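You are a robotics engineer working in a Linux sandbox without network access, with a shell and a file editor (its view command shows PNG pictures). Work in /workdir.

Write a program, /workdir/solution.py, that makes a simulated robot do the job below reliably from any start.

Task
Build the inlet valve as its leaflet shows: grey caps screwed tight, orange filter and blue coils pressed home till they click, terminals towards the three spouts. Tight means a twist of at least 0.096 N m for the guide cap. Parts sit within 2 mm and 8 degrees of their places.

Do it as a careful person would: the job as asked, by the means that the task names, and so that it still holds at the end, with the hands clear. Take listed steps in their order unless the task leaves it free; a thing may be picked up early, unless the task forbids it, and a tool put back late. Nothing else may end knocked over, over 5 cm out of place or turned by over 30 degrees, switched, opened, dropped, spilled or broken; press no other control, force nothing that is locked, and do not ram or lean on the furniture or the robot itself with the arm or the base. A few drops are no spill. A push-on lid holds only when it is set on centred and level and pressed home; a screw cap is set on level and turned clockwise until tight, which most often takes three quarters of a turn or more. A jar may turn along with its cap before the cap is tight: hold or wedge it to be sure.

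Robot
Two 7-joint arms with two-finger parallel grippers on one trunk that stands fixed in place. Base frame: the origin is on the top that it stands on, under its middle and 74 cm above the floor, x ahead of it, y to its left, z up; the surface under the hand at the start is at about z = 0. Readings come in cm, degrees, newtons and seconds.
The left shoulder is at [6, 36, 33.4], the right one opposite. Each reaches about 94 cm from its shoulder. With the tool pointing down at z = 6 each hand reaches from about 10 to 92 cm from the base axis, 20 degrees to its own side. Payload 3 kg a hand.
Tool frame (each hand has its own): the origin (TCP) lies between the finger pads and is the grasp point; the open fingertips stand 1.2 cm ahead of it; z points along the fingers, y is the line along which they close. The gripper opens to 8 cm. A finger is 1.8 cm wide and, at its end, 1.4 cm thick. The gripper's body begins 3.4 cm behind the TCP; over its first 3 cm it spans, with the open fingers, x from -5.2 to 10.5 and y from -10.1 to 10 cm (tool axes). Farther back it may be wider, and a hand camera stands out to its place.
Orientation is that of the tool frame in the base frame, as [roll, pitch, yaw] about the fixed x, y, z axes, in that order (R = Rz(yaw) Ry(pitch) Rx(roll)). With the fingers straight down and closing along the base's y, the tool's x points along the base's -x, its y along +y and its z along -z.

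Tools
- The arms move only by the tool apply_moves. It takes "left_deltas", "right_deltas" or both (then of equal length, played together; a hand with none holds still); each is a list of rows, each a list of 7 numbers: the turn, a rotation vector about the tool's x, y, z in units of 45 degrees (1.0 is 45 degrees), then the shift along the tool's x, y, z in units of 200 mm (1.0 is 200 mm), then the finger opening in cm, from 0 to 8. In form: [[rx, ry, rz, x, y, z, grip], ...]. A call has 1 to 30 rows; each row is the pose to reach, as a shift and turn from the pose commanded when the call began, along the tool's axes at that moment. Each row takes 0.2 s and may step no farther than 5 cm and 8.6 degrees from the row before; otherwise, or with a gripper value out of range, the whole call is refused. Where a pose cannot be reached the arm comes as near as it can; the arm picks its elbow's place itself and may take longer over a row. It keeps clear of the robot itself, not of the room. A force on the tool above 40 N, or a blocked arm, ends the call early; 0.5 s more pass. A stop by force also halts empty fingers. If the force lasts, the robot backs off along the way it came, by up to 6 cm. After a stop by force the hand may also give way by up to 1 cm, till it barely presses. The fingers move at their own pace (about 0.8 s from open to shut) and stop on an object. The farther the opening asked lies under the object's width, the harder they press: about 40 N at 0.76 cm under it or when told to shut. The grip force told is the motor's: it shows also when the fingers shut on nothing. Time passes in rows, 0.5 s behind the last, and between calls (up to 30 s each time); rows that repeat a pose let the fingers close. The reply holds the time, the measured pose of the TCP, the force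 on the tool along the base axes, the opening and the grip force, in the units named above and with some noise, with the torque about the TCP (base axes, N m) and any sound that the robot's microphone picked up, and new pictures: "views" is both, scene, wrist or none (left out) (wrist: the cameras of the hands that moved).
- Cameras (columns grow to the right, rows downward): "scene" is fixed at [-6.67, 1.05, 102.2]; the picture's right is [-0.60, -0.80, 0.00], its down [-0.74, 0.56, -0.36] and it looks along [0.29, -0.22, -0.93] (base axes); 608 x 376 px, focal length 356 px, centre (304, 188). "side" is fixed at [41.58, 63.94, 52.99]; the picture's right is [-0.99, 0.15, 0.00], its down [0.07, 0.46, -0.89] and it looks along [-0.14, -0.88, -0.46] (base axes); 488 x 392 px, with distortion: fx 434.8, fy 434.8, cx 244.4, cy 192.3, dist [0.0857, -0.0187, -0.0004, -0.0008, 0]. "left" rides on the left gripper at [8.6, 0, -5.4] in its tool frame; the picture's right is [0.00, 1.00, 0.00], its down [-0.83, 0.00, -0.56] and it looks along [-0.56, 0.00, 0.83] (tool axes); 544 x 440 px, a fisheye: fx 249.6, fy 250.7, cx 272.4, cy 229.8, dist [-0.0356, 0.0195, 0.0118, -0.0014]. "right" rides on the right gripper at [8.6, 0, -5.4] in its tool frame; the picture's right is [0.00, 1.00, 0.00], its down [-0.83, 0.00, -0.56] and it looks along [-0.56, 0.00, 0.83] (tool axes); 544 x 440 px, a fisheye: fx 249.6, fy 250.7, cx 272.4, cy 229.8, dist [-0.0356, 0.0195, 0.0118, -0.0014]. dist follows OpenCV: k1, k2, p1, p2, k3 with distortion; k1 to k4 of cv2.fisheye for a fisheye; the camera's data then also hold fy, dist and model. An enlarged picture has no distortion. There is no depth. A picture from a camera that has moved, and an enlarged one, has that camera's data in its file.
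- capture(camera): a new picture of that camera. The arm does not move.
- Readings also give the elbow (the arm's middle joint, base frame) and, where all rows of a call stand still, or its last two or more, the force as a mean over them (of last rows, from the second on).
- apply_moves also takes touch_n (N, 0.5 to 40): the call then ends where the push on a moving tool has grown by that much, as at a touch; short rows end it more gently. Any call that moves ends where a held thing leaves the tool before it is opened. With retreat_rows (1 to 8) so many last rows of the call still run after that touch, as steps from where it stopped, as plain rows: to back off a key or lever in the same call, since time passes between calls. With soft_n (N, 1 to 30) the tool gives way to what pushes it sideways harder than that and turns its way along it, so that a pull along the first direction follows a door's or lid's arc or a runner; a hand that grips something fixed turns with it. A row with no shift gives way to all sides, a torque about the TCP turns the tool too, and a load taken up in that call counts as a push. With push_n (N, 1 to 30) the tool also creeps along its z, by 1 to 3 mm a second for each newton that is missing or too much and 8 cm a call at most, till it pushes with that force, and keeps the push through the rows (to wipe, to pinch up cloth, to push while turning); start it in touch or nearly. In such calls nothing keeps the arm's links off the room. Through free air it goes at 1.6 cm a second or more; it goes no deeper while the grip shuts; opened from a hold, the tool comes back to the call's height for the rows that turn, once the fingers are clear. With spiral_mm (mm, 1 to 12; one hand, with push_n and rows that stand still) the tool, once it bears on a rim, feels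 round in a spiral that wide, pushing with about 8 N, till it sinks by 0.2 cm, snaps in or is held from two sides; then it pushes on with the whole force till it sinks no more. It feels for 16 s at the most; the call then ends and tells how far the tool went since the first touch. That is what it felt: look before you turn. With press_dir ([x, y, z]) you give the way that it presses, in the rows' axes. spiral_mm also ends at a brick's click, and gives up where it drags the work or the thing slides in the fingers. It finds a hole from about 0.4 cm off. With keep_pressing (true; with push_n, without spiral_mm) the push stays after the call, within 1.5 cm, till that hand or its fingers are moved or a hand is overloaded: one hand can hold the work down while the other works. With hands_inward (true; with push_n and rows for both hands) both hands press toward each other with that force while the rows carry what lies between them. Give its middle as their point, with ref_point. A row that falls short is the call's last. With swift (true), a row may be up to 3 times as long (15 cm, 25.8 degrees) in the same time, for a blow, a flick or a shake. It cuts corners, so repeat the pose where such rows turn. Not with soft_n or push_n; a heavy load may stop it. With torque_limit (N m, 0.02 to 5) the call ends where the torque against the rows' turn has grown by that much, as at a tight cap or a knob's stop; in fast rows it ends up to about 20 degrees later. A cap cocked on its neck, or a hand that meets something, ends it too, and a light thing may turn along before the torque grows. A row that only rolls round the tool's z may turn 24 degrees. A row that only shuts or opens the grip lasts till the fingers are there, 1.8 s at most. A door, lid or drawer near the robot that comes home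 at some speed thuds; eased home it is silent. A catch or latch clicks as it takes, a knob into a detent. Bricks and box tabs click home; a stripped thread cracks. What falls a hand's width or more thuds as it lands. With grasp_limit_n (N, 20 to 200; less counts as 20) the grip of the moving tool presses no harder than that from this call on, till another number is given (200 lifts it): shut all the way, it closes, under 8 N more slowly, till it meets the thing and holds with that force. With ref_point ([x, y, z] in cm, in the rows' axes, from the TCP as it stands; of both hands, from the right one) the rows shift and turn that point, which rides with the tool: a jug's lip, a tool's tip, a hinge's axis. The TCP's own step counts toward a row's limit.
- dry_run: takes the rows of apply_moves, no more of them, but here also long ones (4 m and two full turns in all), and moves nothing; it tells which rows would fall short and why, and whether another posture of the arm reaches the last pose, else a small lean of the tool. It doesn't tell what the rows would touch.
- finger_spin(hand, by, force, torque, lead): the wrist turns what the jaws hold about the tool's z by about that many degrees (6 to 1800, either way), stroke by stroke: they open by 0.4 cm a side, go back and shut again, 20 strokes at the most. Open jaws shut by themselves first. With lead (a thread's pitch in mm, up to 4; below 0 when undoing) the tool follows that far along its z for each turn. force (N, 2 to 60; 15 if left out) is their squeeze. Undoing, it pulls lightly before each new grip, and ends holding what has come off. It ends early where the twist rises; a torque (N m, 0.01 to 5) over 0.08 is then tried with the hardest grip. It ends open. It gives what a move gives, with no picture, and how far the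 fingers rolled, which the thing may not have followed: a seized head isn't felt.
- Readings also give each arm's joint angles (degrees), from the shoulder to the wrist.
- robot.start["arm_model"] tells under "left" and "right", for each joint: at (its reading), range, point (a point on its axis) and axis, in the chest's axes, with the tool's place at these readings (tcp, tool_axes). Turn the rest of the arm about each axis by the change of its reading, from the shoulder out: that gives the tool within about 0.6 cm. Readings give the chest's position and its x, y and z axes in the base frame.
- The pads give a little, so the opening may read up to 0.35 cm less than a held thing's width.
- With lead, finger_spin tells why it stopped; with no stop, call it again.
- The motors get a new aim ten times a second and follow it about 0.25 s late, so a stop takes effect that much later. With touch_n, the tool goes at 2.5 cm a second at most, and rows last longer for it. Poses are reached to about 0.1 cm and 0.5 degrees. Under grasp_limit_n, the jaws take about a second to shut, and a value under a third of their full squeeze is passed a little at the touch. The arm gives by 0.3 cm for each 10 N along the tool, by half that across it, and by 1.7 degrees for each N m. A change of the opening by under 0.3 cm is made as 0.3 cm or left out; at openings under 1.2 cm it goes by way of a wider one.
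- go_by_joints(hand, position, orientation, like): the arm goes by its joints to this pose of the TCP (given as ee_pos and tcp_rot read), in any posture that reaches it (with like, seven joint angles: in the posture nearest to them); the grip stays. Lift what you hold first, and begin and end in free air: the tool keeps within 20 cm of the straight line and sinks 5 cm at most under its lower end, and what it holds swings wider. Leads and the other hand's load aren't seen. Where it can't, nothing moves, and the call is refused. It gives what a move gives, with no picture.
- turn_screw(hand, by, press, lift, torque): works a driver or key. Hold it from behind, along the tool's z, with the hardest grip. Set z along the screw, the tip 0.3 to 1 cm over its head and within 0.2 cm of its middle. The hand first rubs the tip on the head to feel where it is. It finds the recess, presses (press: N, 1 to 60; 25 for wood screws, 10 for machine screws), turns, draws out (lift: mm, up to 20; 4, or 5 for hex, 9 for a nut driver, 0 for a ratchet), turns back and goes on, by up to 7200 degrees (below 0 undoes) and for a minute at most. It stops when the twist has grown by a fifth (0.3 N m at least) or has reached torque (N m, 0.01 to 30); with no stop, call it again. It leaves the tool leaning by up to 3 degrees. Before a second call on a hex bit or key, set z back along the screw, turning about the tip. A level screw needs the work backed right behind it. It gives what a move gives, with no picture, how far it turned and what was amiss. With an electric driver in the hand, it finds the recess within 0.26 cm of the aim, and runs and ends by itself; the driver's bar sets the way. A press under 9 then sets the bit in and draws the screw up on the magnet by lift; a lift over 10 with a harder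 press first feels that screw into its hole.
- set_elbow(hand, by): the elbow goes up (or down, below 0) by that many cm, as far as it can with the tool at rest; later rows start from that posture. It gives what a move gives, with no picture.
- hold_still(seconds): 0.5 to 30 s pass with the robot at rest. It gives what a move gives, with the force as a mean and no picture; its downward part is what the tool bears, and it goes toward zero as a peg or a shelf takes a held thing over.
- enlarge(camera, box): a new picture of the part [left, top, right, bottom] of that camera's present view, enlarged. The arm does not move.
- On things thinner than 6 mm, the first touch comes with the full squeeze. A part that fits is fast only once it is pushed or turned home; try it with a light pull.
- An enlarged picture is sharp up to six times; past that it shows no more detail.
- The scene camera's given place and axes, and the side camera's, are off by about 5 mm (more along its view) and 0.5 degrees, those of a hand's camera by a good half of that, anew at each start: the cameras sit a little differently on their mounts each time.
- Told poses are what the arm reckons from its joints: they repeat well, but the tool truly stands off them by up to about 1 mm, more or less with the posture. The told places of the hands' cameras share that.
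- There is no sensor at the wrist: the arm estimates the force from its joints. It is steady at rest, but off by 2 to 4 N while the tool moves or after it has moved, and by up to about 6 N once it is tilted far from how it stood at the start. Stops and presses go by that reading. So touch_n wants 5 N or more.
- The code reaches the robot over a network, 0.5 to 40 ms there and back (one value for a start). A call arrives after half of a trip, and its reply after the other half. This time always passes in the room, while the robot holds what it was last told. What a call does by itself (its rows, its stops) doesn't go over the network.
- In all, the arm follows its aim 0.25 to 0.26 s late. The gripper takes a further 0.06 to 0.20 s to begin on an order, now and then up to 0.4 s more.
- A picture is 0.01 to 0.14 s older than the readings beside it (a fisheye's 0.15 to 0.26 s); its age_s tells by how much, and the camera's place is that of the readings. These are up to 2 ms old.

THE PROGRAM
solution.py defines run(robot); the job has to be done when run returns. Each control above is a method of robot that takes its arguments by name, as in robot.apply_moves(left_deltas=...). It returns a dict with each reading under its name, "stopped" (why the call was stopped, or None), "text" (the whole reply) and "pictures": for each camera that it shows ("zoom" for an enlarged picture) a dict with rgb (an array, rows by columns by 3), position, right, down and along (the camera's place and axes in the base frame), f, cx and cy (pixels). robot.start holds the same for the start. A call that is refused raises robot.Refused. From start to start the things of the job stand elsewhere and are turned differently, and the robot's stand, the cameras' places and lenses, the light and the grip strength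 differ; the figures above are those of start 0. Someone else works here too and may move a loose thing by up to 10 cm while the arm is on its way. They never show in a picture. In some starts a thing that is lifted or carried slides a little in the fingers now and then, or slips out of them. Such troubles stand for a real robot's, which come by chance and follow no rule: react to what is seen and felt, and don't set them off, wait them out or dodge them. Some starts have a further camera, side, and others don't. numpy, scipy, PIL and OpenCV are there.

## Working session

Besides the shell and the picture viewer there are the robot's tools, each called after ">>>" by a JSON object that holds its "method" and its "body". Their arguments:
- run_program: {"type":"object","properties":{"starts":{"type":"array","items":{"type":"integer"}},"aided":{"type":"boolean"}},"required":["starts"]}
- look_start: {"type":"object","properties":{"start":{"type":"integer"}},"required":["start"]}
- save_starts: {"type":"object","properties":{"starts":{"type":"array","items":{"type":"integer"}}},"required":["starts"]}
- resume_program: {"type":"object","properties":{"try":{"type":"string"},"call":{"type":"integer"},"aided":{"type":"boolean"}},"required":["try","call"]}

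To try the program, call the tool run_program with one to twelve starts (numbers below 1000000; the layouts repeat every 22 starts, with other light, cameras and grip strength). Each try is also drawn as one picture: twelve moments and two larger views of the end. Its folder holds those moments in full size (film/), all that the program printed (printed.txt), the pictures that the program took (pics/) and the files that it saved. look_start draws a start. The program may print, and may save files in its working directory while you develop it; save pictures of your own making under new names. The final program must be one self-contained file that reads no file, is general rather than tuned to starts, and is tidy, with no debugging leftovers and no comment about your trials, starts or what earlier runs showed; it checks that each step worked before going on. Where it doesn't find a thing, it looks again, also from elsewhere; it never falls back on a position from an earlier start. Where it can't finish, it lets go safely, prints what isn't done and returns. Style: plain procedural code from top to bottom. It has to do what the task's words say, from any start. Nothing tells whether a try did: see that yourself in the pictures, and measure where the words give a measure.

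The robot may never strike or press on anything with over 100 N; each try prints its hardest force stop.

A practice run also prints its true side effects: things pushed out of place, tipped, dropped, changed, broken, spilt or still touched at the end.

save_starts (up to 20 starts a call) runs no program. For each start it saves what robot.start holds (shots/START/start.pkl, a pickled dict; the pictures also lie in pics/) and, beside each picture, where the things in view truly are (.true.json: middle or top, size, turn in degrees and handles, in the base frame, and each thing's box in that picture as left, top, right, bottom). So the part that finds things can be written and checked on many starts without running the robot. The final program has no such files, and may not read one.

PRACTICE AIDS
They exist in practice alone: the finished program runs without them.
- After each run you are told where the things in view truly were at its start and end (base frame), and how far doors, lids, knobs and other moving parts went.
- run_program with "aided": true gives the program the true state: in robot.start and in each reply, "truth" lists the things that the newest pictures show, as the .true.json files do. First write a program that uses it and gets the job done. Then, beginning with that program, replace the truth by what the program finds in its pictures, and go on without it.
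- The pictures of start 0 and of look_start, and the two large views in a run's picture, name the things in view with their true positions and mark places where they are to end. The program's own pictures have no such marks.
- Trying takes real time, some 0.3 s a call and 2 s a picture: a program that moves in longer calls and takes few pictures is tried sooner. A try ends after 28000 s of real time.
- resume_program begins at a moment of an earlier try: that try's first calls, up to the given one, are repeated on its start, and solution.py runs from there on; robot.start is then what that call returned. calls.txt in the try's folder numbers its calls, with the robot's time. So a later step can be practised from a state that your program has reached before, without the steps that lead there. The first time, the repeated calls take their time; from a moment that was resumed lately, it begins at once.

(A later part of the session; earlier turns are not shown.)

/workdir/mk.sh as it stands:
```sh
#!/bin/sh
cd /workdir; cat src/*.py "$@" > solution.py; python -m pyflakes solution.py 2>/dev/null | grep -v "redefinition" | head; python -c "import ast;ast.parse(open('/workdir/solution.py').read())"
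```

```bash
cd /workdir && cat src/e_survey.py dev/harness.py
```

```text
# ---------------------------------------------------------------- taking stock of the bench

COUNTS = {"valve": 1, "rack": 1, "coil": 3, "filter": 1, "cap": 3, "diaphragm": 3, "plunger": 3}
CLUES = {"valve": LIGHT, "rack": WOOD, "coil": BLUE, "filter": ORANGE, "cap": GREY, "diaphragm": GREY, "plunger": PLAIN}
RACK_HOLES = ((-4.2, 0, 0.3), (0, 0, 0.3), (4.2, 0, 0.3))
GOOD_MATCH = 0.6
ON_BENCH = (0.5, 0.5, 0.01, 0.1, 0.1, 8)
POSTS = ((34, 10), (29, -14), (34, -38), (29, -62))
OTHER_POSTS = ((24, -50), (40, -26), (24, -2), (38, 22))
OUTLOOKS = ((54, -48, 0), (54, -18, 0), (54, 12, 0), (34, 30, 90))  # x, y and yaw of a tool that looks back aslant


def all_of(kind):
    return [thing for thing in things if thing["kind"] == kind]


def forget(thing):
    things[:] = [known for known in things if known is not thing]


def map_grid(step, height=0.0):
    xs, ys = (np.arange(0, count, step) for count in MAP_CELLS[:2])
    return MAP_CORNER + np.stack(np.meshgrid(xs, ys, [height], indexing="ij"), -1)[:, :, 0]


def likely_places(view, kind):
    """The places where a picture shows a blob of the thing's colour and size with some bench around it."""
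    grid, size = map_grid(0.4, HALVES[kind].min()), RADII[kind] / 0.4
    places = pixels(view, grid)
    clue, top = (sample(colour_maps(view)[colour], places) for colour in (CLUES[kind], BENCH))
    blob = cv2.GaussianBlur(clue, (0, 0), size / 4) - cv2.GaussianBlur(clue, (0, 0), size)
    peaks = (blob == ndimage.maximum_filter(blob, int(size) + 1)) & (blob > 0.2)
    return grid[peaks & (cv2.GaussianBlur(top, (0, 0), 1.3 * size) > 0.15)]


def find(kind, views):
    """Adds the best matches in these pictures to the things known, as many as are missing."""
    if len(all_of(kind)) >= COUNTS[kind]:
        return
    matches = [(*search(view, kind, place, 0.5 * RADII[kind] + 0.3), view)
               for view in views for place in likely_places(view, kind)
               if not any(norm(middle(thing) - place) < HALVES[thing["kind"]].min() + 0.6 for thing in things
                          if thing["kind"] != "valve")]
    for score, frame, view in sorted(matches, key=lambda match: -match[0]):
        thing = dict(kind=kind, pose=frame, floor=0.0)
        if score > GOOD_MATCH and len(all_of(kind)) < COUNTS[kind] and not any(
                norm(middle(thing) - middle(known)) < 1.5 for known in things):
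            fit([view], thing, ON_BENCH, widths=(0.3, 0.2, 0.1))
            things.append(thing)


def clear_map():
    """Begins the map anew: whatever has not been seen is taken to be in the way."""
    bench["heights"] = np.where(distances(SHAPES["stand"], map_grid(1)).min(-1) < 6, 0, TALLEST)
    bench["bare"] = np.zeros(MAP_CELLS[:2], bool)


def draw_map(views):
    """Carves the room above the bench by the rays that reach it, and sets the walls where the bench ends."""
    grid, heights = map_grid(1), bench["heights"]
    for view in views:
        bare = cv2.morphologyEx((colour_maps(view)[BENCH] > 0.7).astype(np.uint8), cv2.MORPH_OPEN, np.ones((3, 3)))
        _, labels, stats, _ = cv2.connectedComponentsWithStats(bare, connectivity=4)
        bare = bare * (stats[:, cv2.CC_STAT_AREA] > 600)[labels]
        bench["bare"] |= sample(cv2.erode(bare, np.ones((3, 3))), pixels(view, grid)) > 0
        for thing in things:
            hull = cv2.convexHull(pixels(view, carry(thing["pose"], HULLS[thing["kind"]])).round().astype(np.int32))
            cv2.fillConvexPoly(bare, hull, 1)
            cv2.polylines(bare, [hull], True, 1, 9)
        passed = cv2.erode(cv2.dilate(bare, np.ones((5, 5))), np.ones((9, 9)))
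        for height in range(TALLEST):
            heights[(sample(passed, pixels(view, grid + height * Z)) > 0) & (heights > height)] = height
    bench["distance"] = ndimage.distance_transform_edt(heights[..., None] <= np.arange(MAP_CELLS[2])) - 0.5
    arms = np.vstack([balls_at(hand, posture)[0] for hand in HANDS for posture in (joints_of(hand), PARKED)])
    bench["side wall"] = grid[0, bench["bare"].sum(0) > 10, 1].min(initial=arms[:, 1].min() - 5) - 1
    bench["far wall"] = grid[bench["bare"].sum(1) > 10, 0, 0].max(initial=arms[:, 0].max() + 8)


def look_from(frames):
    """Takes a hand to one of these poses, the earlier the better, and maps what it sees; None if it can't."""
    post = cheapest([dict(cost=number // 2, hand=hand, way=[frame])
                     for hand in usable or HANDS for number, frame in enumerate(frames)],
                    lambda act: add_way(act, [(0, act["way"])]))
    if post is None:
        return None
    try:
        travel(post["hand"], post["posture"])
    except Trouble as trouble:
        print(trouble)
        return None
    bench["views"].append(wide_view(post["hand"]))
    draw_map(bench["views"][-1:])
    return post["hand"]


def scan(posts):
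    """Looks straight down at the bench from over these places, and returns the enlarged pictures."""
    attitudes = [pointing_down(yaw, -CAMERA_SLANT) for yaw in (0, 180, 90, 270)]
    views = []
    for x, y in posts:
        if y > bench["side wall"] - 6:
            y = max(y, bench["side wall"] + 17)
            hand = look_from([pose((x, y, 42) - carry(attitude, CAMERA)) @ attitude for attitude in attitudes])
            if hand:
                views += [close_view(hand, np.array([x + ahead, y, 0.0]), 16) for ahead in (-12, 12)]
    return views


def calibrate(hand):
    """Finds how a camera sits on its hand by turning the wrist over the valve, or else over the rack."""
    options = [dict(cost=(HOVER - height) / 4 + 6 * (thing["kind"] == "rack"), hand=hand, thing=thing,
                    way=[pose(thing["pose"][:3, 3] + height * Z) @ pointing_down(yaw) @ pose(-back * X) for back in (0, 7, 0)])
               for thing in all_of("valve") + all_of("rack") for height in HOVERS for yaw in range(0, 360, 30)]
    post = cheapest(options, lambda act: add_way(act, [(0, act["way"])]))
    if post is None:
        return False
    thing, views = post["thing"], []
    rolls = sorted((-165, -45, 75), key=lambda roll: -abs(roll - post["posture"][6]))
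    for roll in rolls:
        travel(hand, np.append(post["posture"][:6], roll))
        if hand not in bench_tint:
            wide_view(hand)
        views.append(close_view(hand, middle(thing), 8.5))
    travel(hand, post["posture"])
    move(hand, post["way"][1])
    views.append(close_view(hand, middle(thing), 8.5))
    return fit(views, thing, (0.7, 0.7, 0.02, 0.1, 0.1, 2), widths=(0.7, 0.5, 0.3, 0.2, 0.12, 0.07, 0.04, 0.03),
               camera_leeways=(0.3,) * 6) > 0.4


def take_stock():
    """Finds the valve, the rack and the parts, maps what else is there, and calibrates the cameras."""
    bench["views"], views = [], []
    clear_map()
    draw_map([])
    for posts in (POSTS, OTHER_POSTS):
        if not (all_of("valve") and all_of("rack")):
            views += scan(posts)
            find("valve", bench["views"])
            find("rack", bench["views"])
    if not (all_of("valve") and all_of("rack")):
        raise Trouble("the valve or the plungers' rack is not to be seen")
    draw_map(bench["views"])
    for x, y, yaw in OUTLOOKS:
        look_from([pose((x - back, max(y, bench["side wall"] + 15), 40)) @ pointing_down(yaw) for back in (0, 2, 4, 6, 8)])
    usable.extend([hand for hand in sorted(HANDS, key=change_cost) if calibrate(hand)])
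    rack = all_of("rack")[0]
    fit([min(views, key=lambda view: norm(pixels(view, middle(rack)) - view["rgb"].shape[0] / 2))], rack, ON_BENCH,
        widths=(0.5, 0.3, 0.2, 0.1))
    things.extend(dict(kind="plunger", pose=rack["pose"] @ pose(hole), floor=hole[2]) for hole in RACK_HOLES)
    for kind in COUNTS:
        find(kind, views)
    clear_map()
    draw_map(bench["views"])


def look_for(kind):
    """Looks for the parts of a kind that are missing: around where one was last, then all over the bench."""
    for posts in ([bench.pop("last seen", middle(all_of("valve")[0]))[:2]], POSTS, OTHER_POSTS):
        if len(all_of(kind)) < COUNTS[kind]:
            views = scan(posts)
            for missing in COUNTS:
                find(missing, views)
            draw_map(bench["views"])
    if len(all_of(kind)) < COUNTS[kind]:
        raise Trouble(f"a {kind} is nowhere to be seen")


# ================================================================ dev harness
import pickle, time, re, traceback, builtins
np.set_printoptions(precision=2, suppress=True, linewidth=200)
_log = open('log.txt', 'w'); _views = []; _calls = [0]; _t0 = time.time()
_KIND = {'valve diaphragm': 'diaphragm', 'valve plunger': 'plunger', 'guide cap': 'cap', 'valve coil': 'coil', 'inlet filter': 'filter'}
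def L(*a): builtins.print(*a, file=_log, flush=True)
def print(*a): L('!!', *a); builtins.print(str(a[0])[:90])
def _truth(kind, at):
    c = [t for t in now.get('truth') or [] if _KIND.get(t['name']) == kind]
    if not c: return ''
    t = min(c, key=lambda t: norm(np.array(t['centre']) - at)); return f"TRUE {t['centre']} tilt {t['tilt']} yaw {t['yaw']}"
_command = command
def command(name, **k):
    _calls[0] += 1
    try: r = _command(name, **k)
    except Trouble as e: L(f'  #{_calls[0]} REFUSED', str(e)[:250], np.round(k.get('like', []))); raise
    h = k.get('hand') or k.get('camera') or next((h for h in HANDS if h + '_deltas' in k), None)
    if name in ('apply_moves', 'go_by_joints', 'finger_spin'):
        o = {a: b for a, b in k.items() if not a.endswith('deltas') and a not in ('hand', 'position', 'orientation', 'like')}
        extra = [l for l in r['text'].split('\n') if l.strip() and not re.match(r'(left|right|time|chest|stops so far|about the tool|Picture|picture)', l)]
        d = f"dq {np.abs(joints_of(h) - k['like']).max():.0f}" if 'like' in k else f"n{len(k[h + '_deltas'])}" if name == 'apply_moves' else ''
        L(f"  #{_calls[0]} {r['time_s']:.0f}s {name[:2]} {h[0]} {d} {o or ''} {tool(h)[:3, 3]} q{joints_of(h).round().astype(int)} F{r[h + '_force']} op {r[h + '_opening']} {r[h + '_gripper_force']}", *[e[:330] for e in extra])
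    return r
_view_of = view_of
def view_of(p, hand):
    v = _view_of(p, hand); v['n'] = _calls[0]; return v
def _slim(v): return {k: x for k, x in v.items() if k in ('position','right','down','along','f','fy','cx','cy','dist','model','hand','told','tool','opening','n')}
_fit = fit
def fit(views, thing, leeways, **k):
    import inspect; who = inspect.stack()[1].function; p0 = thing['pose'].copy(); m0 = middle(thing)
    rec = dict(who=who, views=[_slim(v) for v in views], kind=thing['kind'], start=p0, things=[dict(t) for t in things if t is not thing], mount=dict(mount), tint=dict(bench_tint), truth=now.get('truth'), leeways=leeways, k=k)
    s = _fit(views, thing, leeways, **k); rec.update(end=thing['pose'].copy(), share=s); _views.append(rec)
    A = k.get('axes', np.eye(3))
    L(f" fit[{len(_views) - 1}] {who} {thing['kind']} share {s:.2f} at {middle(thing)} tilt {tilt_of(thing):.1f} moved {(middle(thing) - m0) @ A} {spin_of(thing['pose'] @ inv(p0)) @ A}", _truth(thing['kind'], middle(thing)) if who != 'find' else '')
    return s
_search = search
def search(view, kind, place, radius, floor=0.0):
    import inspect; who = inspect.stack()[1].function
    s, f = _search(view, kind, place, radius, floor)
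    if who == 'look_at' or s > .5: L(f" search {who[:7]} {kind} {s:.2f} {carry(f, MIDDLES[kind])} off {norm((carry(f, MIDDLES[kind]) - place)[:2]):.2f} tilt {angle_between(f[:3, 2], Z):.0f}")
    return s, f
_take = take
def take(p):
    L(f"TAKE {p['kind']} {p['hand']} at {middle(p['part'])} hold {p['hold']} skew {p['skew']} lean {np.degrees(np.arcsin(-p['goal'][2, 0])):.0f} fits {p['fits']} cost {p['cost']:.1f} open {p['opening']:.1f} way {len(p['way'])} h{p['way'][-2][2, 3]:.0f} #{_calls[0]} real {time.time() - _t0:.0f}"); _take(p)
_plan_put_down = plan_put_down
def plan_put_down():
    a = _plan_put_down()
    if a: L(f"PUT {held['kind']} at {np.array(a['spot'])} lean {np.degrees(np.arcsin(-a['goal'][2, 0])):.0f} tilt {angle_between((a['goal'] @ held['inside'])[:3, 2], Z):.0f} cost {a['cost']:.1f} goal z {a['goal'][2, 3]:.2f} #{_calls[0]}")
    return a
_insert = insert
def insert(place): L('INSERT', place, f'#{_calls[0]}'); _insert(place)
_press_home = press_home
def press_home(hand, goal, *a):
    L(' goal', goal[:3, 3]); r = _press_home(hand, goal, *a); L(' LEFT', held['kind'], tool(hand)[:3, 3] - goal[:3, 3]); return r
_choose_builder = choose_builder
def choose_builder():
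    _choose_builder(); L('BUILDER', usable, {h: (mount[h][:3, 3], spin_of(mount[h])) for h in HANDS}, bench['side wall'], bench['far wall'], len(things), f'real {time.time() - _t0:.0f}')
    pickle.dump((things, dict({k: v for k, v in bench.items() if k not in ('views', 'distance')}, real=1, usable=usable, views=[_slim(v) for v in bench['views']], mount=mount, tint=bench_tint)), open('stock.pkl', 'wb'))
_run = run
def run(r):
    try: _run(r)
    except Exception: L(traceback.format_exc()); builtins.print(traceback.format_exc()[-300:])
    pickle.dump(_views, open('fits.pkl', 'wb')); L(f"END {now['time_s']:.0f}s real {time.time() - _t0:.0f}")
```

```bash
cd /workdir && cat src/f_plan.py
```

```text
# ---------------------------------------------------------------- where the parts belong

# For each kind, in the leaflet's order: the height of its foot when it is home, how far above that it
# begins to enter, the push in N that takes it home, and the ways that it may be turned.
ANY_YAW = range(0, 360, 15)
FITS = {"filter": dict(foot=3.1, entry=1.3, push=20, yaws=(90, 270)),
        "diaphragm": dict(foot=3.15, entry=0.45, push=0, yaws=ANY_YAW),
        "plunger": dict(foot=3.6, entry=0.85, push=0, yaws=ANY_YAW),
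        "cap": dict(foot=2.9, entry=2.7, push=0, yaws=ANY_YAW),
        "coil": dict(foot=4.7, entry=2.85, push=30, yaws=(180,))}
PLACES = [("filter", INLET, 0.0)] + [(kind, 0.0, y) for kind in list(FITS)[1:] for y in sorted(SEATS, key=abs)]


def home_of(place, yaw=None):
    kind, x, y = place
    yaw = FITS[kind]["yaws"][0] if yaw is None else yaw
    return all_of("valve")[0]["pose"] @ pose((x, y, FITS[kind]["foot"])) @ turn(Z, yaw)


def part_at(place):
    return next((thing for thing in things if thing.get("place") == place), None)


def loose(kind):
    return [thing for thing in all_of(kind) if "place" not in thing]


def next_place():
    return next((place for place in PLACES if not part_at(place)), None)


def when_due(kind, planner, *arguments):
    """Makes a plan with the valve as it will stand when the turn of a kind of part has come."""
    count, due = len(things), list(FITS)[:list(FITS).index(kind) + 1]
    if kind != next_place()[0]:
        things.extend([dict(kind=place[0], pose=home_of(place)) for place in PLACES if place[0] in due and not part_at(place)])
    plan = planner(*arguments)
    del things[count:]
    return plan


# ---------------------------------------------------------------- choosing how to take a part and where to put it

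# A hold: its place on the part, the line along which the fingers close (None for any), the width between
# them, how far it lies ahead of the TCP, how far askew the fingers may come, and a handicap. With a
# handicap under 1 the part can be fitted. The cap's last hold pinches the edge of its skirt as it lies.
HOLDS = {"filter": [((0, 0, 2.45), Y, 0.4, 0.5, 0, 0), ((0, 0, 2.45), X, 1.5, 0.5, 0, 0.9), ((0, 0, 1.4), None, 2.4, 0.5, 0, 1)],
         "diaphragm": [((0, 0, 1.0), None, 1.2, 0.9, 0, 0), ((0, 0, 0.15), None, 2.4, 0.6, 0, 2)],
         "plunger": [((0, 0, 2.1), None, 0.7, 0.5, 45, 0)],
         "cap": [((0, 0, 3.25), None, 1.15, 0.5, 45, 0), ((0, 0, 0.6), None, 3.58, 0.6, 0, 2), ((-1.5, 0, 0.6), Z, 1.2, 0.9, 30, 2)],
         "coil": [((0, 0, 1.9), Y, 3.24, 0.6, 15, 0), ((0.25, 0, 2.2), X, 3.3, 0.97, 15, 3)]}
STEADY_TILT = {"filter": 22, "diaphragm": 45, "plunger": 8, "cap": 47, "coil": 25}  # from which it rights itself
LYING_TILT = {"filter": 79, "diaphragm": 121, "plunger": 90, "cap": 110.5, "coil": 90}
LYING_COST = 10  # of a part that has to be taken once more to stand it up
PICK_LEANS = (0, 10, -10, 20, -20, 25, -30, -40, -50)
PUT_LEANS = range(-65, 30, 5)
RELEASE = 0.6  # by how much the fingers open to let go
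fitting_costs = {}  # for each place and hold, what it costs the building hand to get there


def lowest_point(frame, opening):
    return (hand_model(round(opening, 1))[1] @ frame[2, :3]).min() + frame[2, 3]


def turn_onto(first, second):
    """The least turn that takes one direction to another."""
    return turn(unit(np.cross(first, second)), angle_between(first, second))


def grasps(part):
    """The poses in which the fingers would close on one of a part's holds, clear of the bench.

    Fingers that come askew turn the part into line as they close.
    """
    kind, axis = part["kind"], part["pose"][:3, 2]
    for number, (spot, across, width, depth, most_skew, handicap) in enumerate(HOLDS[kind]):
        centre = pose(carry(part["pose"], spot))
        lines = [np.cross(axis, Z) if across is None else part["pose"][:3, :3] @ across]
        lines, skews = [lines[0], -lines[0]], range(-most_skew, most_skew + 1, 15)
        if across is None and abs(axis[2]) > 0.9:
            lines, skews = [turn(Z, yaw)[:3, 0] for yaw in ANY_YAW], (0,)
        for line, skew, lean in product(lines, skews, PICK_LEANS):
            goal = centre @ pointing_down(np.degrees(np.arctan2(line[1], line[0])) + 90 + skew, lean) @ pose(-depth * Z)
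            back = max(0, 0.2 - lowest_point(goal, width)) / -goal[2, 2]
            if depth + back < 1.15 and abs(unit(line)[2]) < 0.4:
                goal = goal @ pose(-back * Z)
                gripped = centre @ turn_onto(line, goal[:3, 1]) @ inv(centre) @ part["pose"]
                yield dict(part=part, kind=kind, hold=number, width=width, goal=goal, inside=inv(goal) @ gripped,
                           span=width + angle_between(line, goal[:3, 1]) / 22, skew=skew,
                           cost=handicap + abs(lean) / 20 + abs(skew) / 8,
                           fits=handicap < 1 and lean == skew == 0 and tilt_of(part) < 15)


def add_room(act):
    """Chooses how wide to open for a grasp, and tells the cost of a tight way in."""
    kind, goal, others = act["kind"], act["goal"], [thing for thing in things if thing is not act["part"]]
    gripped = dict(kind=kind, pose=goal @ act["inside"])
    if gap_between(*hand_model(round(act["width"] + 0.3, 1)), goal, gripped) < 0.05 or (act["skew"] and any(
            gap_between(SHAPES[kind], HULLS[kind], gripped["pose"], thing) < 0 for thing in others)):
        return np.inf
    least = np.inf
    for slack in (0.8, 0.5, 0.3):
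        opening = act["span"] + 2 * slack
        gap = min(hand_gap(goal, opening, others), gap_between(*hand_model(round(opening, 1)), goal, act["part"]) + 0.05)
        cost = 8 * max(0, 0.6 - min(gap, slack)) if gap > 0.1 else np.inf
        if cost < least:
            least, act["opening"] = cost, opening
        if gap > slack - 0.3 or gap < -0.6:
            break
    return least


def plan_fitting(hand, grip, place, obstacles):
    """The act that takes a part, held so, to its place."""
    def add_gap(act):
        gap = hand_gap(act["goal"], grip["width"] + RELEASE, obstacles)
        return 2 * max(0, 0.5 - gap) if gap > 0.05 else np.inf

    homes = [home_of(place, yaw) for yaw in FITS[place[0]]["yaws"]]
    return cheapest([dict(cost=0, hand=hand, home=home, goal=home @ inv(grip["inside"]), target=home[:3, 3])
                     for home in homes], add_gap, add_sighting)


def plan_direct(parts, place):
    """The best grasp of one of these parts with which the building hand can fit it at once."""
    def add_fitting(act):
        key = place, act["hold"], len(FITS[act["kind"]]["yaws"]) == 1 and act["inside"][0, 0] > 0
        if key not in fitting_costs:
            fitting = plan_fitting(act["hand"], act, place, all_of("valve"))
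            fitting_costs[key] = fitting["cost"] / 2 if fitting else np.inf
        return fitting_costs[key]

    return cheapest([dict(grasp, hand=usable[0]) for part in parts for grasp in grasps(part) if grasp["fits"]],
                    add_fitting, add_room, add_descent)


def put_downs(grip):
    """The best ways to stand a part up that is held so, or else to lay it down: cost and tool pose."""
    kind, choices = grip["kind"], []
    for lean in PUT_LEANS:
        frame = resting(kind, pose(axes=(pointing_down(0, lean) @ grip["inside"])[:3, :3]), (0, 0))
        tilt, goal = angle_between(frame[:3, 2], Z), frame @ inv(grip["inside"])
        if lowest_point(goal, grip["width"]) > 0.15:
            lying = LYING_COST + abs(tilt - LYING_TILT[kind]) / 10
            choices.append((abs(lean) / 40 + (tilt / 10 if tilt <= STEADY_TILT[kind] else lying), goal))
    return sorted(choices, key=lambda choice: choice[0])[:4]


def plan_fetch(parts, standing=False):
    """The best grasp, by either hand, with which to set one of these parts out anew, standing if that is asked."""
    def add_put_down(act):
        cost = min((cost for cost, _ in put_downs(act)), default=np.inf)
        return np.inf if standing and cost >= LYING_COST else cost

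    return cheapest([dict(grasp, hand=hand, fits=False, cost=grasp["cost"] + (hand != usable[0]))
                     for part in parts for grasp in grasps(part) for hand in usable],
                    add_put_down, add_room, add_descent)


def free_spots():
    """Places on the bare bench, each with its cost, the roomiest near the valve first."""
    grid = map_grid(2)
    room = np.minimum(ndimage.distance_transform_edt(bench["bare"])[::2, ::2] + 4, free_space(grid + 4 * Z))
    for solids, frame in [(SHAPES["stand"], np.eye(4))] + [(SHAPES[thing["kind"]], thing["pose"]) for thing in things]:
        room = np.minimum(room, distances(solids, carry(inv(frame), grid + 0.5 * Z)).min(-1))
    cost = np.maximum(0, 10 - room) ** 2 / 10 + norm(grid - middle(all_of("valve")[0]), axis=-1) / 15
    cost[(room < 3.5) | ~ndimage.binary_erosion(bench["bare"], iterations=2)[::2, ::2]] = np.inf
    while np.isfinite(cost.min()):
        best = np.unravel_index(cost.argmin(), cost.shape)
        yield cost[best], tuple(grid[best])
        cost[norm(grid - grid[best], axis=-1) < 3] = np.inf


@lru_cache(maxsize=None)
def ease_at(hand, spot):
    """What it costs a hand to come straight down to a spot of the bench."""
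    act = cheapest([dict(cost=0, hand=hand, goal=pose(spot + 2 * Z) @ pointing_down(yaw)) for yaw in range(0, 360, 90)],
                   add_descent)
    return act["cost"] if act else np.inf


def settled(kind, frame):
    """The part as it will rest when it is let go in this pose."""
    axis = frame[:3, 2]
    attitude = turn_onto(axis, Z) @ pose(axes=frame[:3, :3])
    if angle_between(axis, Z) > STEADY_TILT[kind]:
        attitude = turn(Z, np.degrees(np.arctan2(axis[1], axis[0]))) @ turn(Y, LYING_TILT[kind])
    return dict(kind=kind, pose=resting(kind, attitude, carry(frame, MIDDLES[kind] / 2)), floor=0.0)


def plan_put_down():
    """The act that sets the held part down where it can be taken well for its next step."""
    hand, kind, known = held["hand"], held["kind"], {}
    place = next(place for place in PLACES if place[0] == kind and not part_at(place))

    def add_ease(act):
        return min(ease_at(usable[0], act["spot"]), 20) / 2 + min(ease_at(hand, act["spot"]), 12) / 2

    def add_gap(act):
        gap = hand_gap(act["goal"], min(8, held["width"] + 2), things)
        return 2 * max(0, 1.5 - gap) if gap > 0.1 else np.inf

    def add_prospect(act):
        part = settled(kind, act["goal"] @ held["inside"])
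        upright = tilt_of(part) < 1
        key = act["spot"], upright, not (upright and FITS[kind]["yaws"] is ANY_YAW) and act["yaw"]
        if key not in known:
            known[key] = when_due(kind, plan_direct, [part], place) if upright else when_due(kind, plan_fetch, [part], True)
        return known[key]["cost"] / 3 if known[key] else np.inf

    leans = put_downs(held)
    acts = [dict(cost=cost + more, hand=hand, goal=pose(spot) @ turn(Z, yaw) @ goal, spot=spot, yaw=yaw)
            for cost, spot in islice(free_spots(), 80) for more, goal in leans for yaw in range(0, 360, 30)]
    return cheapest(acts, add_ease, add_gap, add_descent, add_prospect) or cheapest(acts, add_gap, add_descent)


def choose_builder():
    """Puts first the hand that gets at all of the valve most easily."""
    def hardest(hand):
        acts = [cheapest([dict(cost=0, hand=hand, target=home_of(place)[:3, 3],
                               goal=pose(home_of(place)[:3, 3] + 2.5 * Z) @ pointing_down(yaw))
                          for yaw in range(0, 360, 90)], add_sighting) for place in PLACES[:4]]
        return max(act["cost"] if act else np.inf for act in acts)

    costs = {hand: hardest(hand) for hand in usable}
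    if not np.isfinite(list(costs.values())).any():
        raise Trouble("neither hand can work at the valve")
    usable.sort(key=costs.get)
```

```bash
cd /workdir && cat src/g_work.py
```

```text
# ---------------------------------------------------------------- taking a part and setting it down

def nearest(acts, goal):
    """The act whose goal is most like a pose."""
    return min(acts, default=None,
               key=lambda act: norm(act["goal"][:3, 3] - goal[:3, 3]) + norm(spin_of(inv(goal) @ act["goal"])) / 5)


def look_at(hand, part):
    """Finds a loose part again from close by; one that is gone is forgotten."""
    kind, place = part["kind"], middle(part)
    view = close_view(hand, place, RADII[kind] + 2)
    score, part["pose"] = search(view, kind, place, 1.5, part["floor"])
    share = fit([view], part, ON_BENCH if tilt_of(part) < 1 else (0.3, 0.3, 0.1, 4, 4, 8))
    if score < GOOD_MATCH or share < 0.3:
        forget(part)
        bench["last seen"] = place
        raise Trouble(f"a {kind} is no longer where it was")


def grips_part(hand, width):
    return 0.45 * width < now[hand + "_opening"] < width + 0.4 and now[hand + "_gripper_force"] > 2


def go_in(act):
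    """Takes the hand along an act's way to the pose over its goal."""
    travel(act["hand"], act["posture"])
    for frame in act["way"][1:-1]:
        move(act["hand"], frame)


def go_out(act):
    """Lifts the hand, gently at first, and takes it back along the way by which it came."""
    hand = act["hand"]
    move(hand, raised(tool(hand), 2), pace=1.0)
    rise(hand, act["way"][-2][2, 3])
    for frame in act["way"][-3::-1]:
        move(hand, frame)


def take(plan):
    """Goes to a part, looks at it and lifts it, unless it turns out to need another plan."""
    hand, part = plan["hand"], plan["part"]
    set_opening(hand, plan["opening"])
    go_in(plan)
    look_at(hand, part)
    grasp = nearest([grasp for grasp in grasps(part) if grasp["hold"] == plan["hold"]], plan["goal"])
    if (grasp is None or norm(spin_of(inv(plan["goal"]) @ grasp["goal"])) > 20
            or angle_between(grasp["inside"][:3, 2], plan["inside"][:3, 2]) > 20 or add_room(grasp) == np.inf):
        return
    goal = grasp["goal"]
    if grasp["opening"] != plan["opening"]:
        set_opening(hand, grasp["opening"])
    move(hand, raised(goal, tool(hand)[2, 3] - goal[2, 3]))
    lower(hand, raised(goal, 3))
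    lower(hand, goal)
    soft = part["kind"] == "diaphragm"
    set_opening(hand, grasp["width"] - 0.4 if soft else 0.0, grasp_limit_n=20 if soft else 200)
    if not grips_part(hand, grasp["width"]):
        set_opening(hand, grasp["opening"])
        raise Trouble(f"the fingers did not close on the {part['kind']}")
    missed = (inv(tool(hand)) @ goal)[:3, 3] * (1, 0, 1)
    held.update(hand=hand, kind=part["kind"], width=grasp["width"], inside=pose(missed) @ grasp["inside"],
                fits=plan["fits"] and grasp["fits"])
    forget(part)
    go_out(plan)


def look_at_held():
    """Sees how the held part sits in the fingers by now."""
    hand = held["hand"]
    let_settle()
    frame = tool(hand)
    part = dict(kind=held["kind"], pose=frame @ held["inside"])
    view = close_view(hand, middle(part), RADII[part["kind"]] + 0.8)
    squash = 0.3 if part["kind"] == "diaphragm" else 0
    share = fit([view], part, (0.1, 0.03, 0.1, 0.5, 3, 0.5, squash), axes=frame[:3, :3])
    held["inside"] = inv(frame) @ part["pose"]
    return share


def let_go():
    """Eases off whatever the hand presses on, opens the fingers, and returns the part's kind and pose."""
    hand = held["hand"]
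    part = dict(kind=held["kind"], pose=tool(hand) @ held["inside"])
    push = now[hand + "_force"][2]
    if push > 4:
        glide(hand, raised(tool(hand), 0.035 * (push - 2)), pace=0.3)
    set_opening(hand, held["width"] + RELEASE)
    held.clear()
    return part


def set_down():
    """Stands the held part on a free spot of the bench."""
    act = plan_put_down()
    if act is None:
        raise Trouble(f"there is no room to set the {held['kind']} down")
    hand, goal = act["hand"], act["goal"]
    go_in(act)
    lower(hand, raised(goal, 2))
    look_at_held()
    glide(hand, raised(goal, -0.3), pace=0.15, touch_n=6)
    width = held["width"]
    part = let_go()
    things.append(settled(part["kind"], part["pose"]))
    set_opening(hand, min(8.0, max(width + 2, 2 * HALVES[part["kind"]][1] + 1)))
    move(hand, tool(hand) @ pose(-2 * Z), pace=1.0)
    go_out(act)


# ---------------------------------------------------------------- fitting a part

def seen_shift(hand, place):
    """How far from its reckoned position a place of the valve is seen to be."""
    kind, x, y = place
    under = {"plunger": "diaphragm", "coil": "cap"}.get(kind)
    guide = part_at((under, x, y)) if under else all_of("valve")[0]
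    reckoned, target = guide["pose"], home_of(place)[:3, 3]
    share = fit([close_view(hand, target, 2.8)], guide, (0.15, 0.15, 0.05, 0.1, 0.1, 0.1))
    shift, guide["pose"] = carry(guide["pose"] @ inv(reckoned), target) - target, reckoned
    if share < 0.3:
        raise Trouble(f"the place for the {kind} does not look as it should")
    return pose(shift)


def press_home(hand, goal, entry, push):
    """Lowers the held part till it touches, feels for the hole if it is on the rim, and pushes it in."""
    lower(hand, raised(goal, entry + 0.6))
    glide(hand, raised(goal, -0.15), pace=0.12, touch_n=6)
    if tool(hand)[2, 3] - goal[2, 3] > max(entry - 0.4, 0.7):
        stand(hand, 3, push_n=10, spiral_mm=3)
    if push:
        stand(hand, 8, push_n=push)


def tighten(hand):
    for _ in range(3):
        reply = command("finger_spin", hand=hand, by=720, force=20, torque=0.15, lead=2)
        if "rose to the torque" in reply["text"]:
            return True
    return False


def sits_right(hand, part):
    """Whether a picture shows the part in the pose that it should have."""
    home, centre = part["pose"], middle(part)
    share = fit([close_view(hand, centre, RADII[part["kind"]] + 1)], part, (0.08, 0.08, 0.3, 4, 4, 4),
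                widths=(0.25, 0.15, 0.1, 0.06, 0.04, 0.03))
    return share > 0.3 and norm(middle(part) - centre) < 0.25 and norm(spin_of(inv(home) @ part["pose"])) < 7


def insert(place):
    """Fits the held part at its place."""
    hand, kind = held["hand"], held["kind"]
    act = plan_fitting(hand, held, place, things)
    if act is None:
        held["fits"] = False
        return
    travel(hand, act["posture"])
    home, over = seen_shift(hand, place) @ act["home"], act["way"][1]
    entry, push = FITS[kind]["entry"], FITS[kind]["push"]
    move(hand, over)
    lower(hand, raised(home @ inv(held["inside"]), entry + 1.2))
    look_at_held()
    press_home(hand, home @ inv(held["inside"]), entry, push)
    if kind == "cap":
        held.clear()
        tighten(hand)
        asked[hand] = now[hand + "_opening"]
    else:
        let_go()
    part = dict(kind=kind, pose=home, floor=home[2, 3])
    things.append(part)
    move(hand, raised(tool(hand), 2), pace=1.0)
    rise(hand, over[2, 3])
    if not sits_right(hand, part):
        raise Trouble(f"the {kind} does not sit right")
    part.update(place=place, pose=home_of(place) @ turn(Z, spin_of(inv(home_of(place)) @ home)[2]))


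# ---------------------------------------------------------------- the job

MOST_STEPS = 120
MOST_TROUBLES = 20


def endangered_parts():
    """The parts that the growing valve would put out of reach."""
    parts = [part for kind in FITS for part in loose(kind) if not part.get("safe")]
    for part in parts:
        part["safe"] = bool(when_due(part["kind"], plan_fetch, [part]))
    return [part for part in parts if not part["safe"]]


def next_step(place):
    """Does the next thing that is needed to fill a place."""
    if held:
        if held["fits"] and held["kind"] == place[0]:
            insert(place)
        else:
            set_down()
        return
    for kind in FITS:
        if len(all_of(kind)) < COUNTS[kind]:
            look_for(kind)
    due = loose(place[0])
    in_the_way = [part for kind in FITS for part in loose(kind) if any(norm(middle(part) - middle(one)) < 12 for one in due)]
    plan = (place == PLACES[0] and plan_fetch(endangered_parts()) or plan_direct(due, place) or plan_fetch(due)
            or plan_fetch(in_the_way))
    if plan is None:
        raise Trouble(f"there is no way to take a {place[0]}")
    take(plan)


def recover():
    """After a trouble: notes a part that has left the fingers, and lifts the hands out of the work."""
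    command("hold_still", seconds=1)
    if held and not grips_part(held["hand"], held["width"]):
        bench["last seen"] = tool(held["hand"])[:3, 3]
        held.clear()
    for hand in HANDS:
        if tool(hand)[2, 3] < HOVERS[-1] - 0.5:
            glide(hand, raised(tool(hand), HOVERS[-1] - tool(hand)[2, 3]), pace=1.0)


def build():
    troubles = 0
    for _ in range(MOST_STEPS):
        place = next_place()
        if place is None or troubles > MOST_TROUBLES:
            return
        try:
            next_step(place)
        except Trouble as trouble:
            print(trouble)
            troubles += 1
            recover()


def run(given_robot):
    global robot
    robot = given_robot
    now.update(robot.start, settled=True)
    for hand in HANDS:
        asked[hand], mount[hand] = 8.0, np.eye(4)
        lenses[hand] = view_of(robot.start["pictures"][hand], hand)
    try:
        for hand in HANDS:
            rise(hand, 38)
        take_stock()
        choose_builder()
        build()
        if held:
            set_down()
        for hand in HANDS:
            swing(hand, PARKED)
    except Trouble as trouble:
        print(trouble)
    missing = [place[0] for place in PLACES if not part_at(place)]
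    print("Not fitted: " + ", ".join(missing) if missing else "The valve is built.")
```

```bash
cd /workdir && ./mk.sh dev/harness.py
```

```text
(no output)
```

>>> {"method": "run_program", "body": {"starts": [4,6,8], "aided": true}}

```text
start 4: the program ran to its end; ended at 736 s after 545 calls; force stops 0; side effects: none; picture: runs/020_start4/film.png
truly, at the start (base frame, cm): valve diaphragm middle [33.5, -40.9, 0.7], turned -89.0 degrees; valve plunger middle [25.3, -1.0, 1.9], turned 90.0 degrees; valve diaphragm middle [15.8, -11.5, 0.7], turned -115.0 degrees; valve plunger middle [29.5, -1.0, 1.9], turned 90.0 degrees; valve diaphragm middle [48.9, 2.0, 0.7], turned -12.0 degrees; valve plunger middle [33.7, -1.0, 1.9], turned 90.0 degrees; guide cap middle [21.4, -28.8, 1.3], turned -32.0 degrees; valve coil middle [39.3, -50.7, 1.4], turned 80.0 degrees; guide cap middle [22.4, -51.7, 1.3], turned 78.0 degrees; valve coil middle [43.4, -25.5, 1.4], turned 21.0 degrees; guide cap middle [41.1, -13.7, 1.3], turned 148.0 degrees; valve coil middle [22.6, -38.9, 1.4], turned -25.0 degrees; inlet filter middle [44.2, 6.1, 1.4], turned -8.0 degrees; valve leaflet middle [60.8, -23.4, 13.3], turned -95.0 degrees; blue plug middle [32.4, 11.8, 3.1], turned 90.0 degrees; brown plug middle [28.6, 11.8, 3.1], turned 90.0 degrees
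truly, at the end (base frame, cm): valve diaphragm middle [31.1, -28.7, 3.8], turned 1.0 degrees; valve plunger middle [31.1, -28.7, 5.2], turned 91.0 degrees; valve diaphragm middle [31.0, -18.2, 3.8], turned -114.0 degrees; valve plunger middle [31.0, -23.4, 5.2], turned 0.0 degrees; valve diaphragm middle [31.0, -23.5, 3.8], turned -12.0 degrees; valve plunger middle [31.0, -18.2, 5.2], turned 91.0 degrees; guide cap middle [21.4, -28.8, 1.3], turned -32.0 degrees; valve coil middle [39.3, -50.7, 1.4], turned 80.0 degrees; guide cap middle [22.4, -51.7, 1.3], turned 78.0 degrees; valve coil middle [43.0, -4.0, 1.4], turned 120.0 degrees; guide cap middle [41.1, -13.7, 1.3], turned 148.0 degrees; valve coil middle [22.6, -38.9, 1.4], turned -25.0 degrees; inlet filter middle [36.6, -23.5, 4.5], turned -90.0 degrees
the fingers did not close on the cap
the fingers did not close on the cap
the fingers did not close on the cap
the fingers did not close on the cap
the fingers did not close on the cap
the fingers did not close on the cap
the fingers did not close on the cap
the fingers did not close on the cap
the fingers did not close on the cap
the fingers did not close on the cap
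the fingers did not close on the cap
the fingers did not close on the cap
the fingers did not close on the cap
the fingers did not close on the cap
the fingers did not close on the cap
the fingers did not close on the cap
the fingers did not close on the cap
the fingers did not close on the cap
the fingers did not close on the cap
the fingers did not close on the cap
the fingers did not close on the cap
Not fitted: cap, cap, cap, coil, coil, coil

start 6: the program ran to its end; ended at 438 s after 284 calls; force stops 0; side effects: none; picture: runs/020_start6/film.png
truly, at the start (base frame, cm): valve diaphragm middle [22.5, -39.1, 0.7], turned 104.0 degrees; valve plunger middle [25.3, -16.0, 1.9], turned 90.0 degrees; valve diaphragm middle [41.6, -49.4, 0.7], turned -18.0 degrees; valve plunger middle [29.5, -16.0, 1.9], turned 90.0 degrees; valve diaphragm middle [12.7, -19.0, 0.7], turned -123.0 degrees; valve plunger middle [33.7, -16.0, 1.9], turned 90.0 degrees; guide cap middle [41.7, -55.1, 1.3], turned 5.0 degrees; valve coil middle [30.3, -53.5, 1.4], turned -101.0 degrees; guide cap middle [43.6, -30.9, 1.3], turned -154.0 degrees; valve coil middle [7.2, -62.7, 1.4], turned 115.0 degrees; guide cap middle [47.1, -41.9, 1.3], turned -158.0 degrees; valve coil middle [27.4, -67.1, 1.4], turned -177.0 degrees; inlet filter middle [41.1, -16.6, 1.4], turned -51.0 degrees; valve leaflet middle [62.5, -40.8, 13.3], turned -89.0 degrees; blue plug middle [32.4, -3.2, 3.1], turned 90.0 degrees; brown plug middle [28.6, -3.2, 3.1], turned 90.0 degrees
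truly, at the end (base frame, cm): valve diaphragm middle [22.5, -39.1, 0.7], turned 104.0 degrees; valve plunger middle [25.3, -16.0, 1.9], turned 90.0 degrees; valve diaphragm middle [31.0, -38.5, 3.8], turned -118.0 degrees; valve plunger middle [29.5, -16.0, 1.9], turned 90.0 degrees; valve diaphragm middle [31.0, -33.3, 3.8], turned 163.0 degrees; valve plunger middle [33.7, -16.0, 1.9], turned 90.0 degrees; guide cap middle [41.7, -55.1, 1.3], turned 5.0 degrees; valve coil middle [30.3, -53.5, 1.4], turned -101.0 degrees; guide cap middle [43.6, -30.9, 1.3], turned -154.0 degrees; valve coil middle [7.2, -62.7, 1.4], turned 115.0 degrees; guide cap middle [47.1, -41.9, 1.3], turned -158.0 degrees; valve coil middle [27.4, -67.1, 1.4], turned -177.0 degrees; inlet filter middle [36.6, -38.5, 4.5], turned 89.0 degrees
the right arm finds no way to the posture planned
the right arm finds no way to the posture planned
the right arm finds no way to the posture planned
the right arm finds no way to the posture planned
the right arm finds no way to the posture planned
the right arm finds no way to the posture planned
the right arm finds no way to the posture planned
the right arm finds no way to the posture planned
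the right arm finds no way to the posture planned
the right arm finds no way to the posture planned
the right arm finds no way to the posture planned
the diaphragm does not sit right
the right arm finds no way to the posture planned
the right arm finds no way to the posture planned
the right arm finds no way to the posture planned
the right arm finds no way to the posture planned
the right arm finds no way to the posture planned
the left arm finds no way to the posture planned
the left arm finds no way to the posture planned
the left arm finds no way to the posture planned
the left arm finds no way to the posture planned
Not fitted: diaphragm, plunger, plunger, plunger, cap, cap, cap, coil, coil, coil

start 8: the program ran to its end; ended at 534 s after 349 calls; force stops 0; side effects: none; picture: runs/020_start8/film.png
truly, at the start (base frame, cm): valve diaphragm middle [39.8, -14.4, 0.7], turned -177.0 degrees; valve plunger middle [25.3, -21.0, 1.9], turned 90.0 degrees; valve diaphragm middle [19.4, -27.3, 0.7], turned 86.0 degrees; valve plunger middle [29.5, -21.0, 1.9], turned 90.0 degrees; valve diaphragm middle [23.2, -32.0, 0.7], turned -47.0 degrees; valve plunger middle [33.7, -21.0, 1.9], turned 90.0 degrees; guide cap middle [15.8, -56.9, 1.3], turned 56.0 degrees; valve coil middle [18.2, -44.0, 1.4], turned -90.0 degrees; guide cap middle [24.5, -52.0, 1.8], turned 34.0 degrees; valve coil middle [45.6, -42.6, 1.4], turned 138.0 degrees; guide cap middle [42.4, -35.1, 1.3], turned -27.0 degrees; valve coil middle [45.0, -52.4, 1.4], turned 171.0 degrees; inlet filter middle [40.7, -18.8, 1.4], turned -107.0 degrees; valve leaflet middle [61.4, -41.6, 13.3], turned -85.0 degrees; blue plug middle [32.4, -8.2, 3.1], turned 90.0 degrees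; brown plug middle [28.6, -8.2, 3.1], turned 90.0 degrees
truly, at the end (base frame, cm): valve diaphragm middle [31.0, -43.5, 3.8], turned 112.0 degrees; valve plunger middle [30.9, -43.4, 5.2], turned 30.0 degrees; valve diaphragm middle [31.0, -48.7, 3.8], turned 162.0 degrees; valve plunger middle [29.5, -21.0, 1.9], turned 90.0 degrees; valve diaphragm middle [33.0, -63.9, 0.7], turned -2.0 degrees; valve plunger middle [33.7, -21.0, 1.9], turned 90.0 degrees; guide cap middle [15.8, -56.9, 1.3], turned 56.0 degrees; valve coil middle [18.2, -44.0, 1.4], turned -90.0 degrees; guide cap middle [24.5, -52.0, 1.8], turned 34.0 degrees; valve coil middle [45.6, -42.6, 1.4], turned 138.0 degrees; guide cap middle [42.4, -35.1, 1.3], turned -27.0 degrees; valve coil middle [45.0, -52.4, 1.4], turned 171.0 degrees; inlet filter middle [36.6, -43.5, 4.5], turned -89.0 degrees
the fingers did not close on the diaphragm
a diaphragm is no longer where it was
the right arm finds no way to the posture planned
the right arm finds no way to the posture planned
the right arm finds no way to the posture planned
a plunger is no longer where it was
a plunger is no longer where it was
a plunger is no longer where it was
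there is no way to take a plunger
there is no way to take a plunger
there is no way to take a plunger
there is no way to take a plunger
there is no way to take a plunger
there is no way to take a plunger
there is no way to take a plunger
there is no way to take a plunger
there is no way to take a plunger
there is no way to take a plunger
there is no way to take a plunger
there is no way to take a plunger
there is no way to take a plunger
Not fitted: plunger, plunger, cap, cap, cap, coil, coil, coil
```

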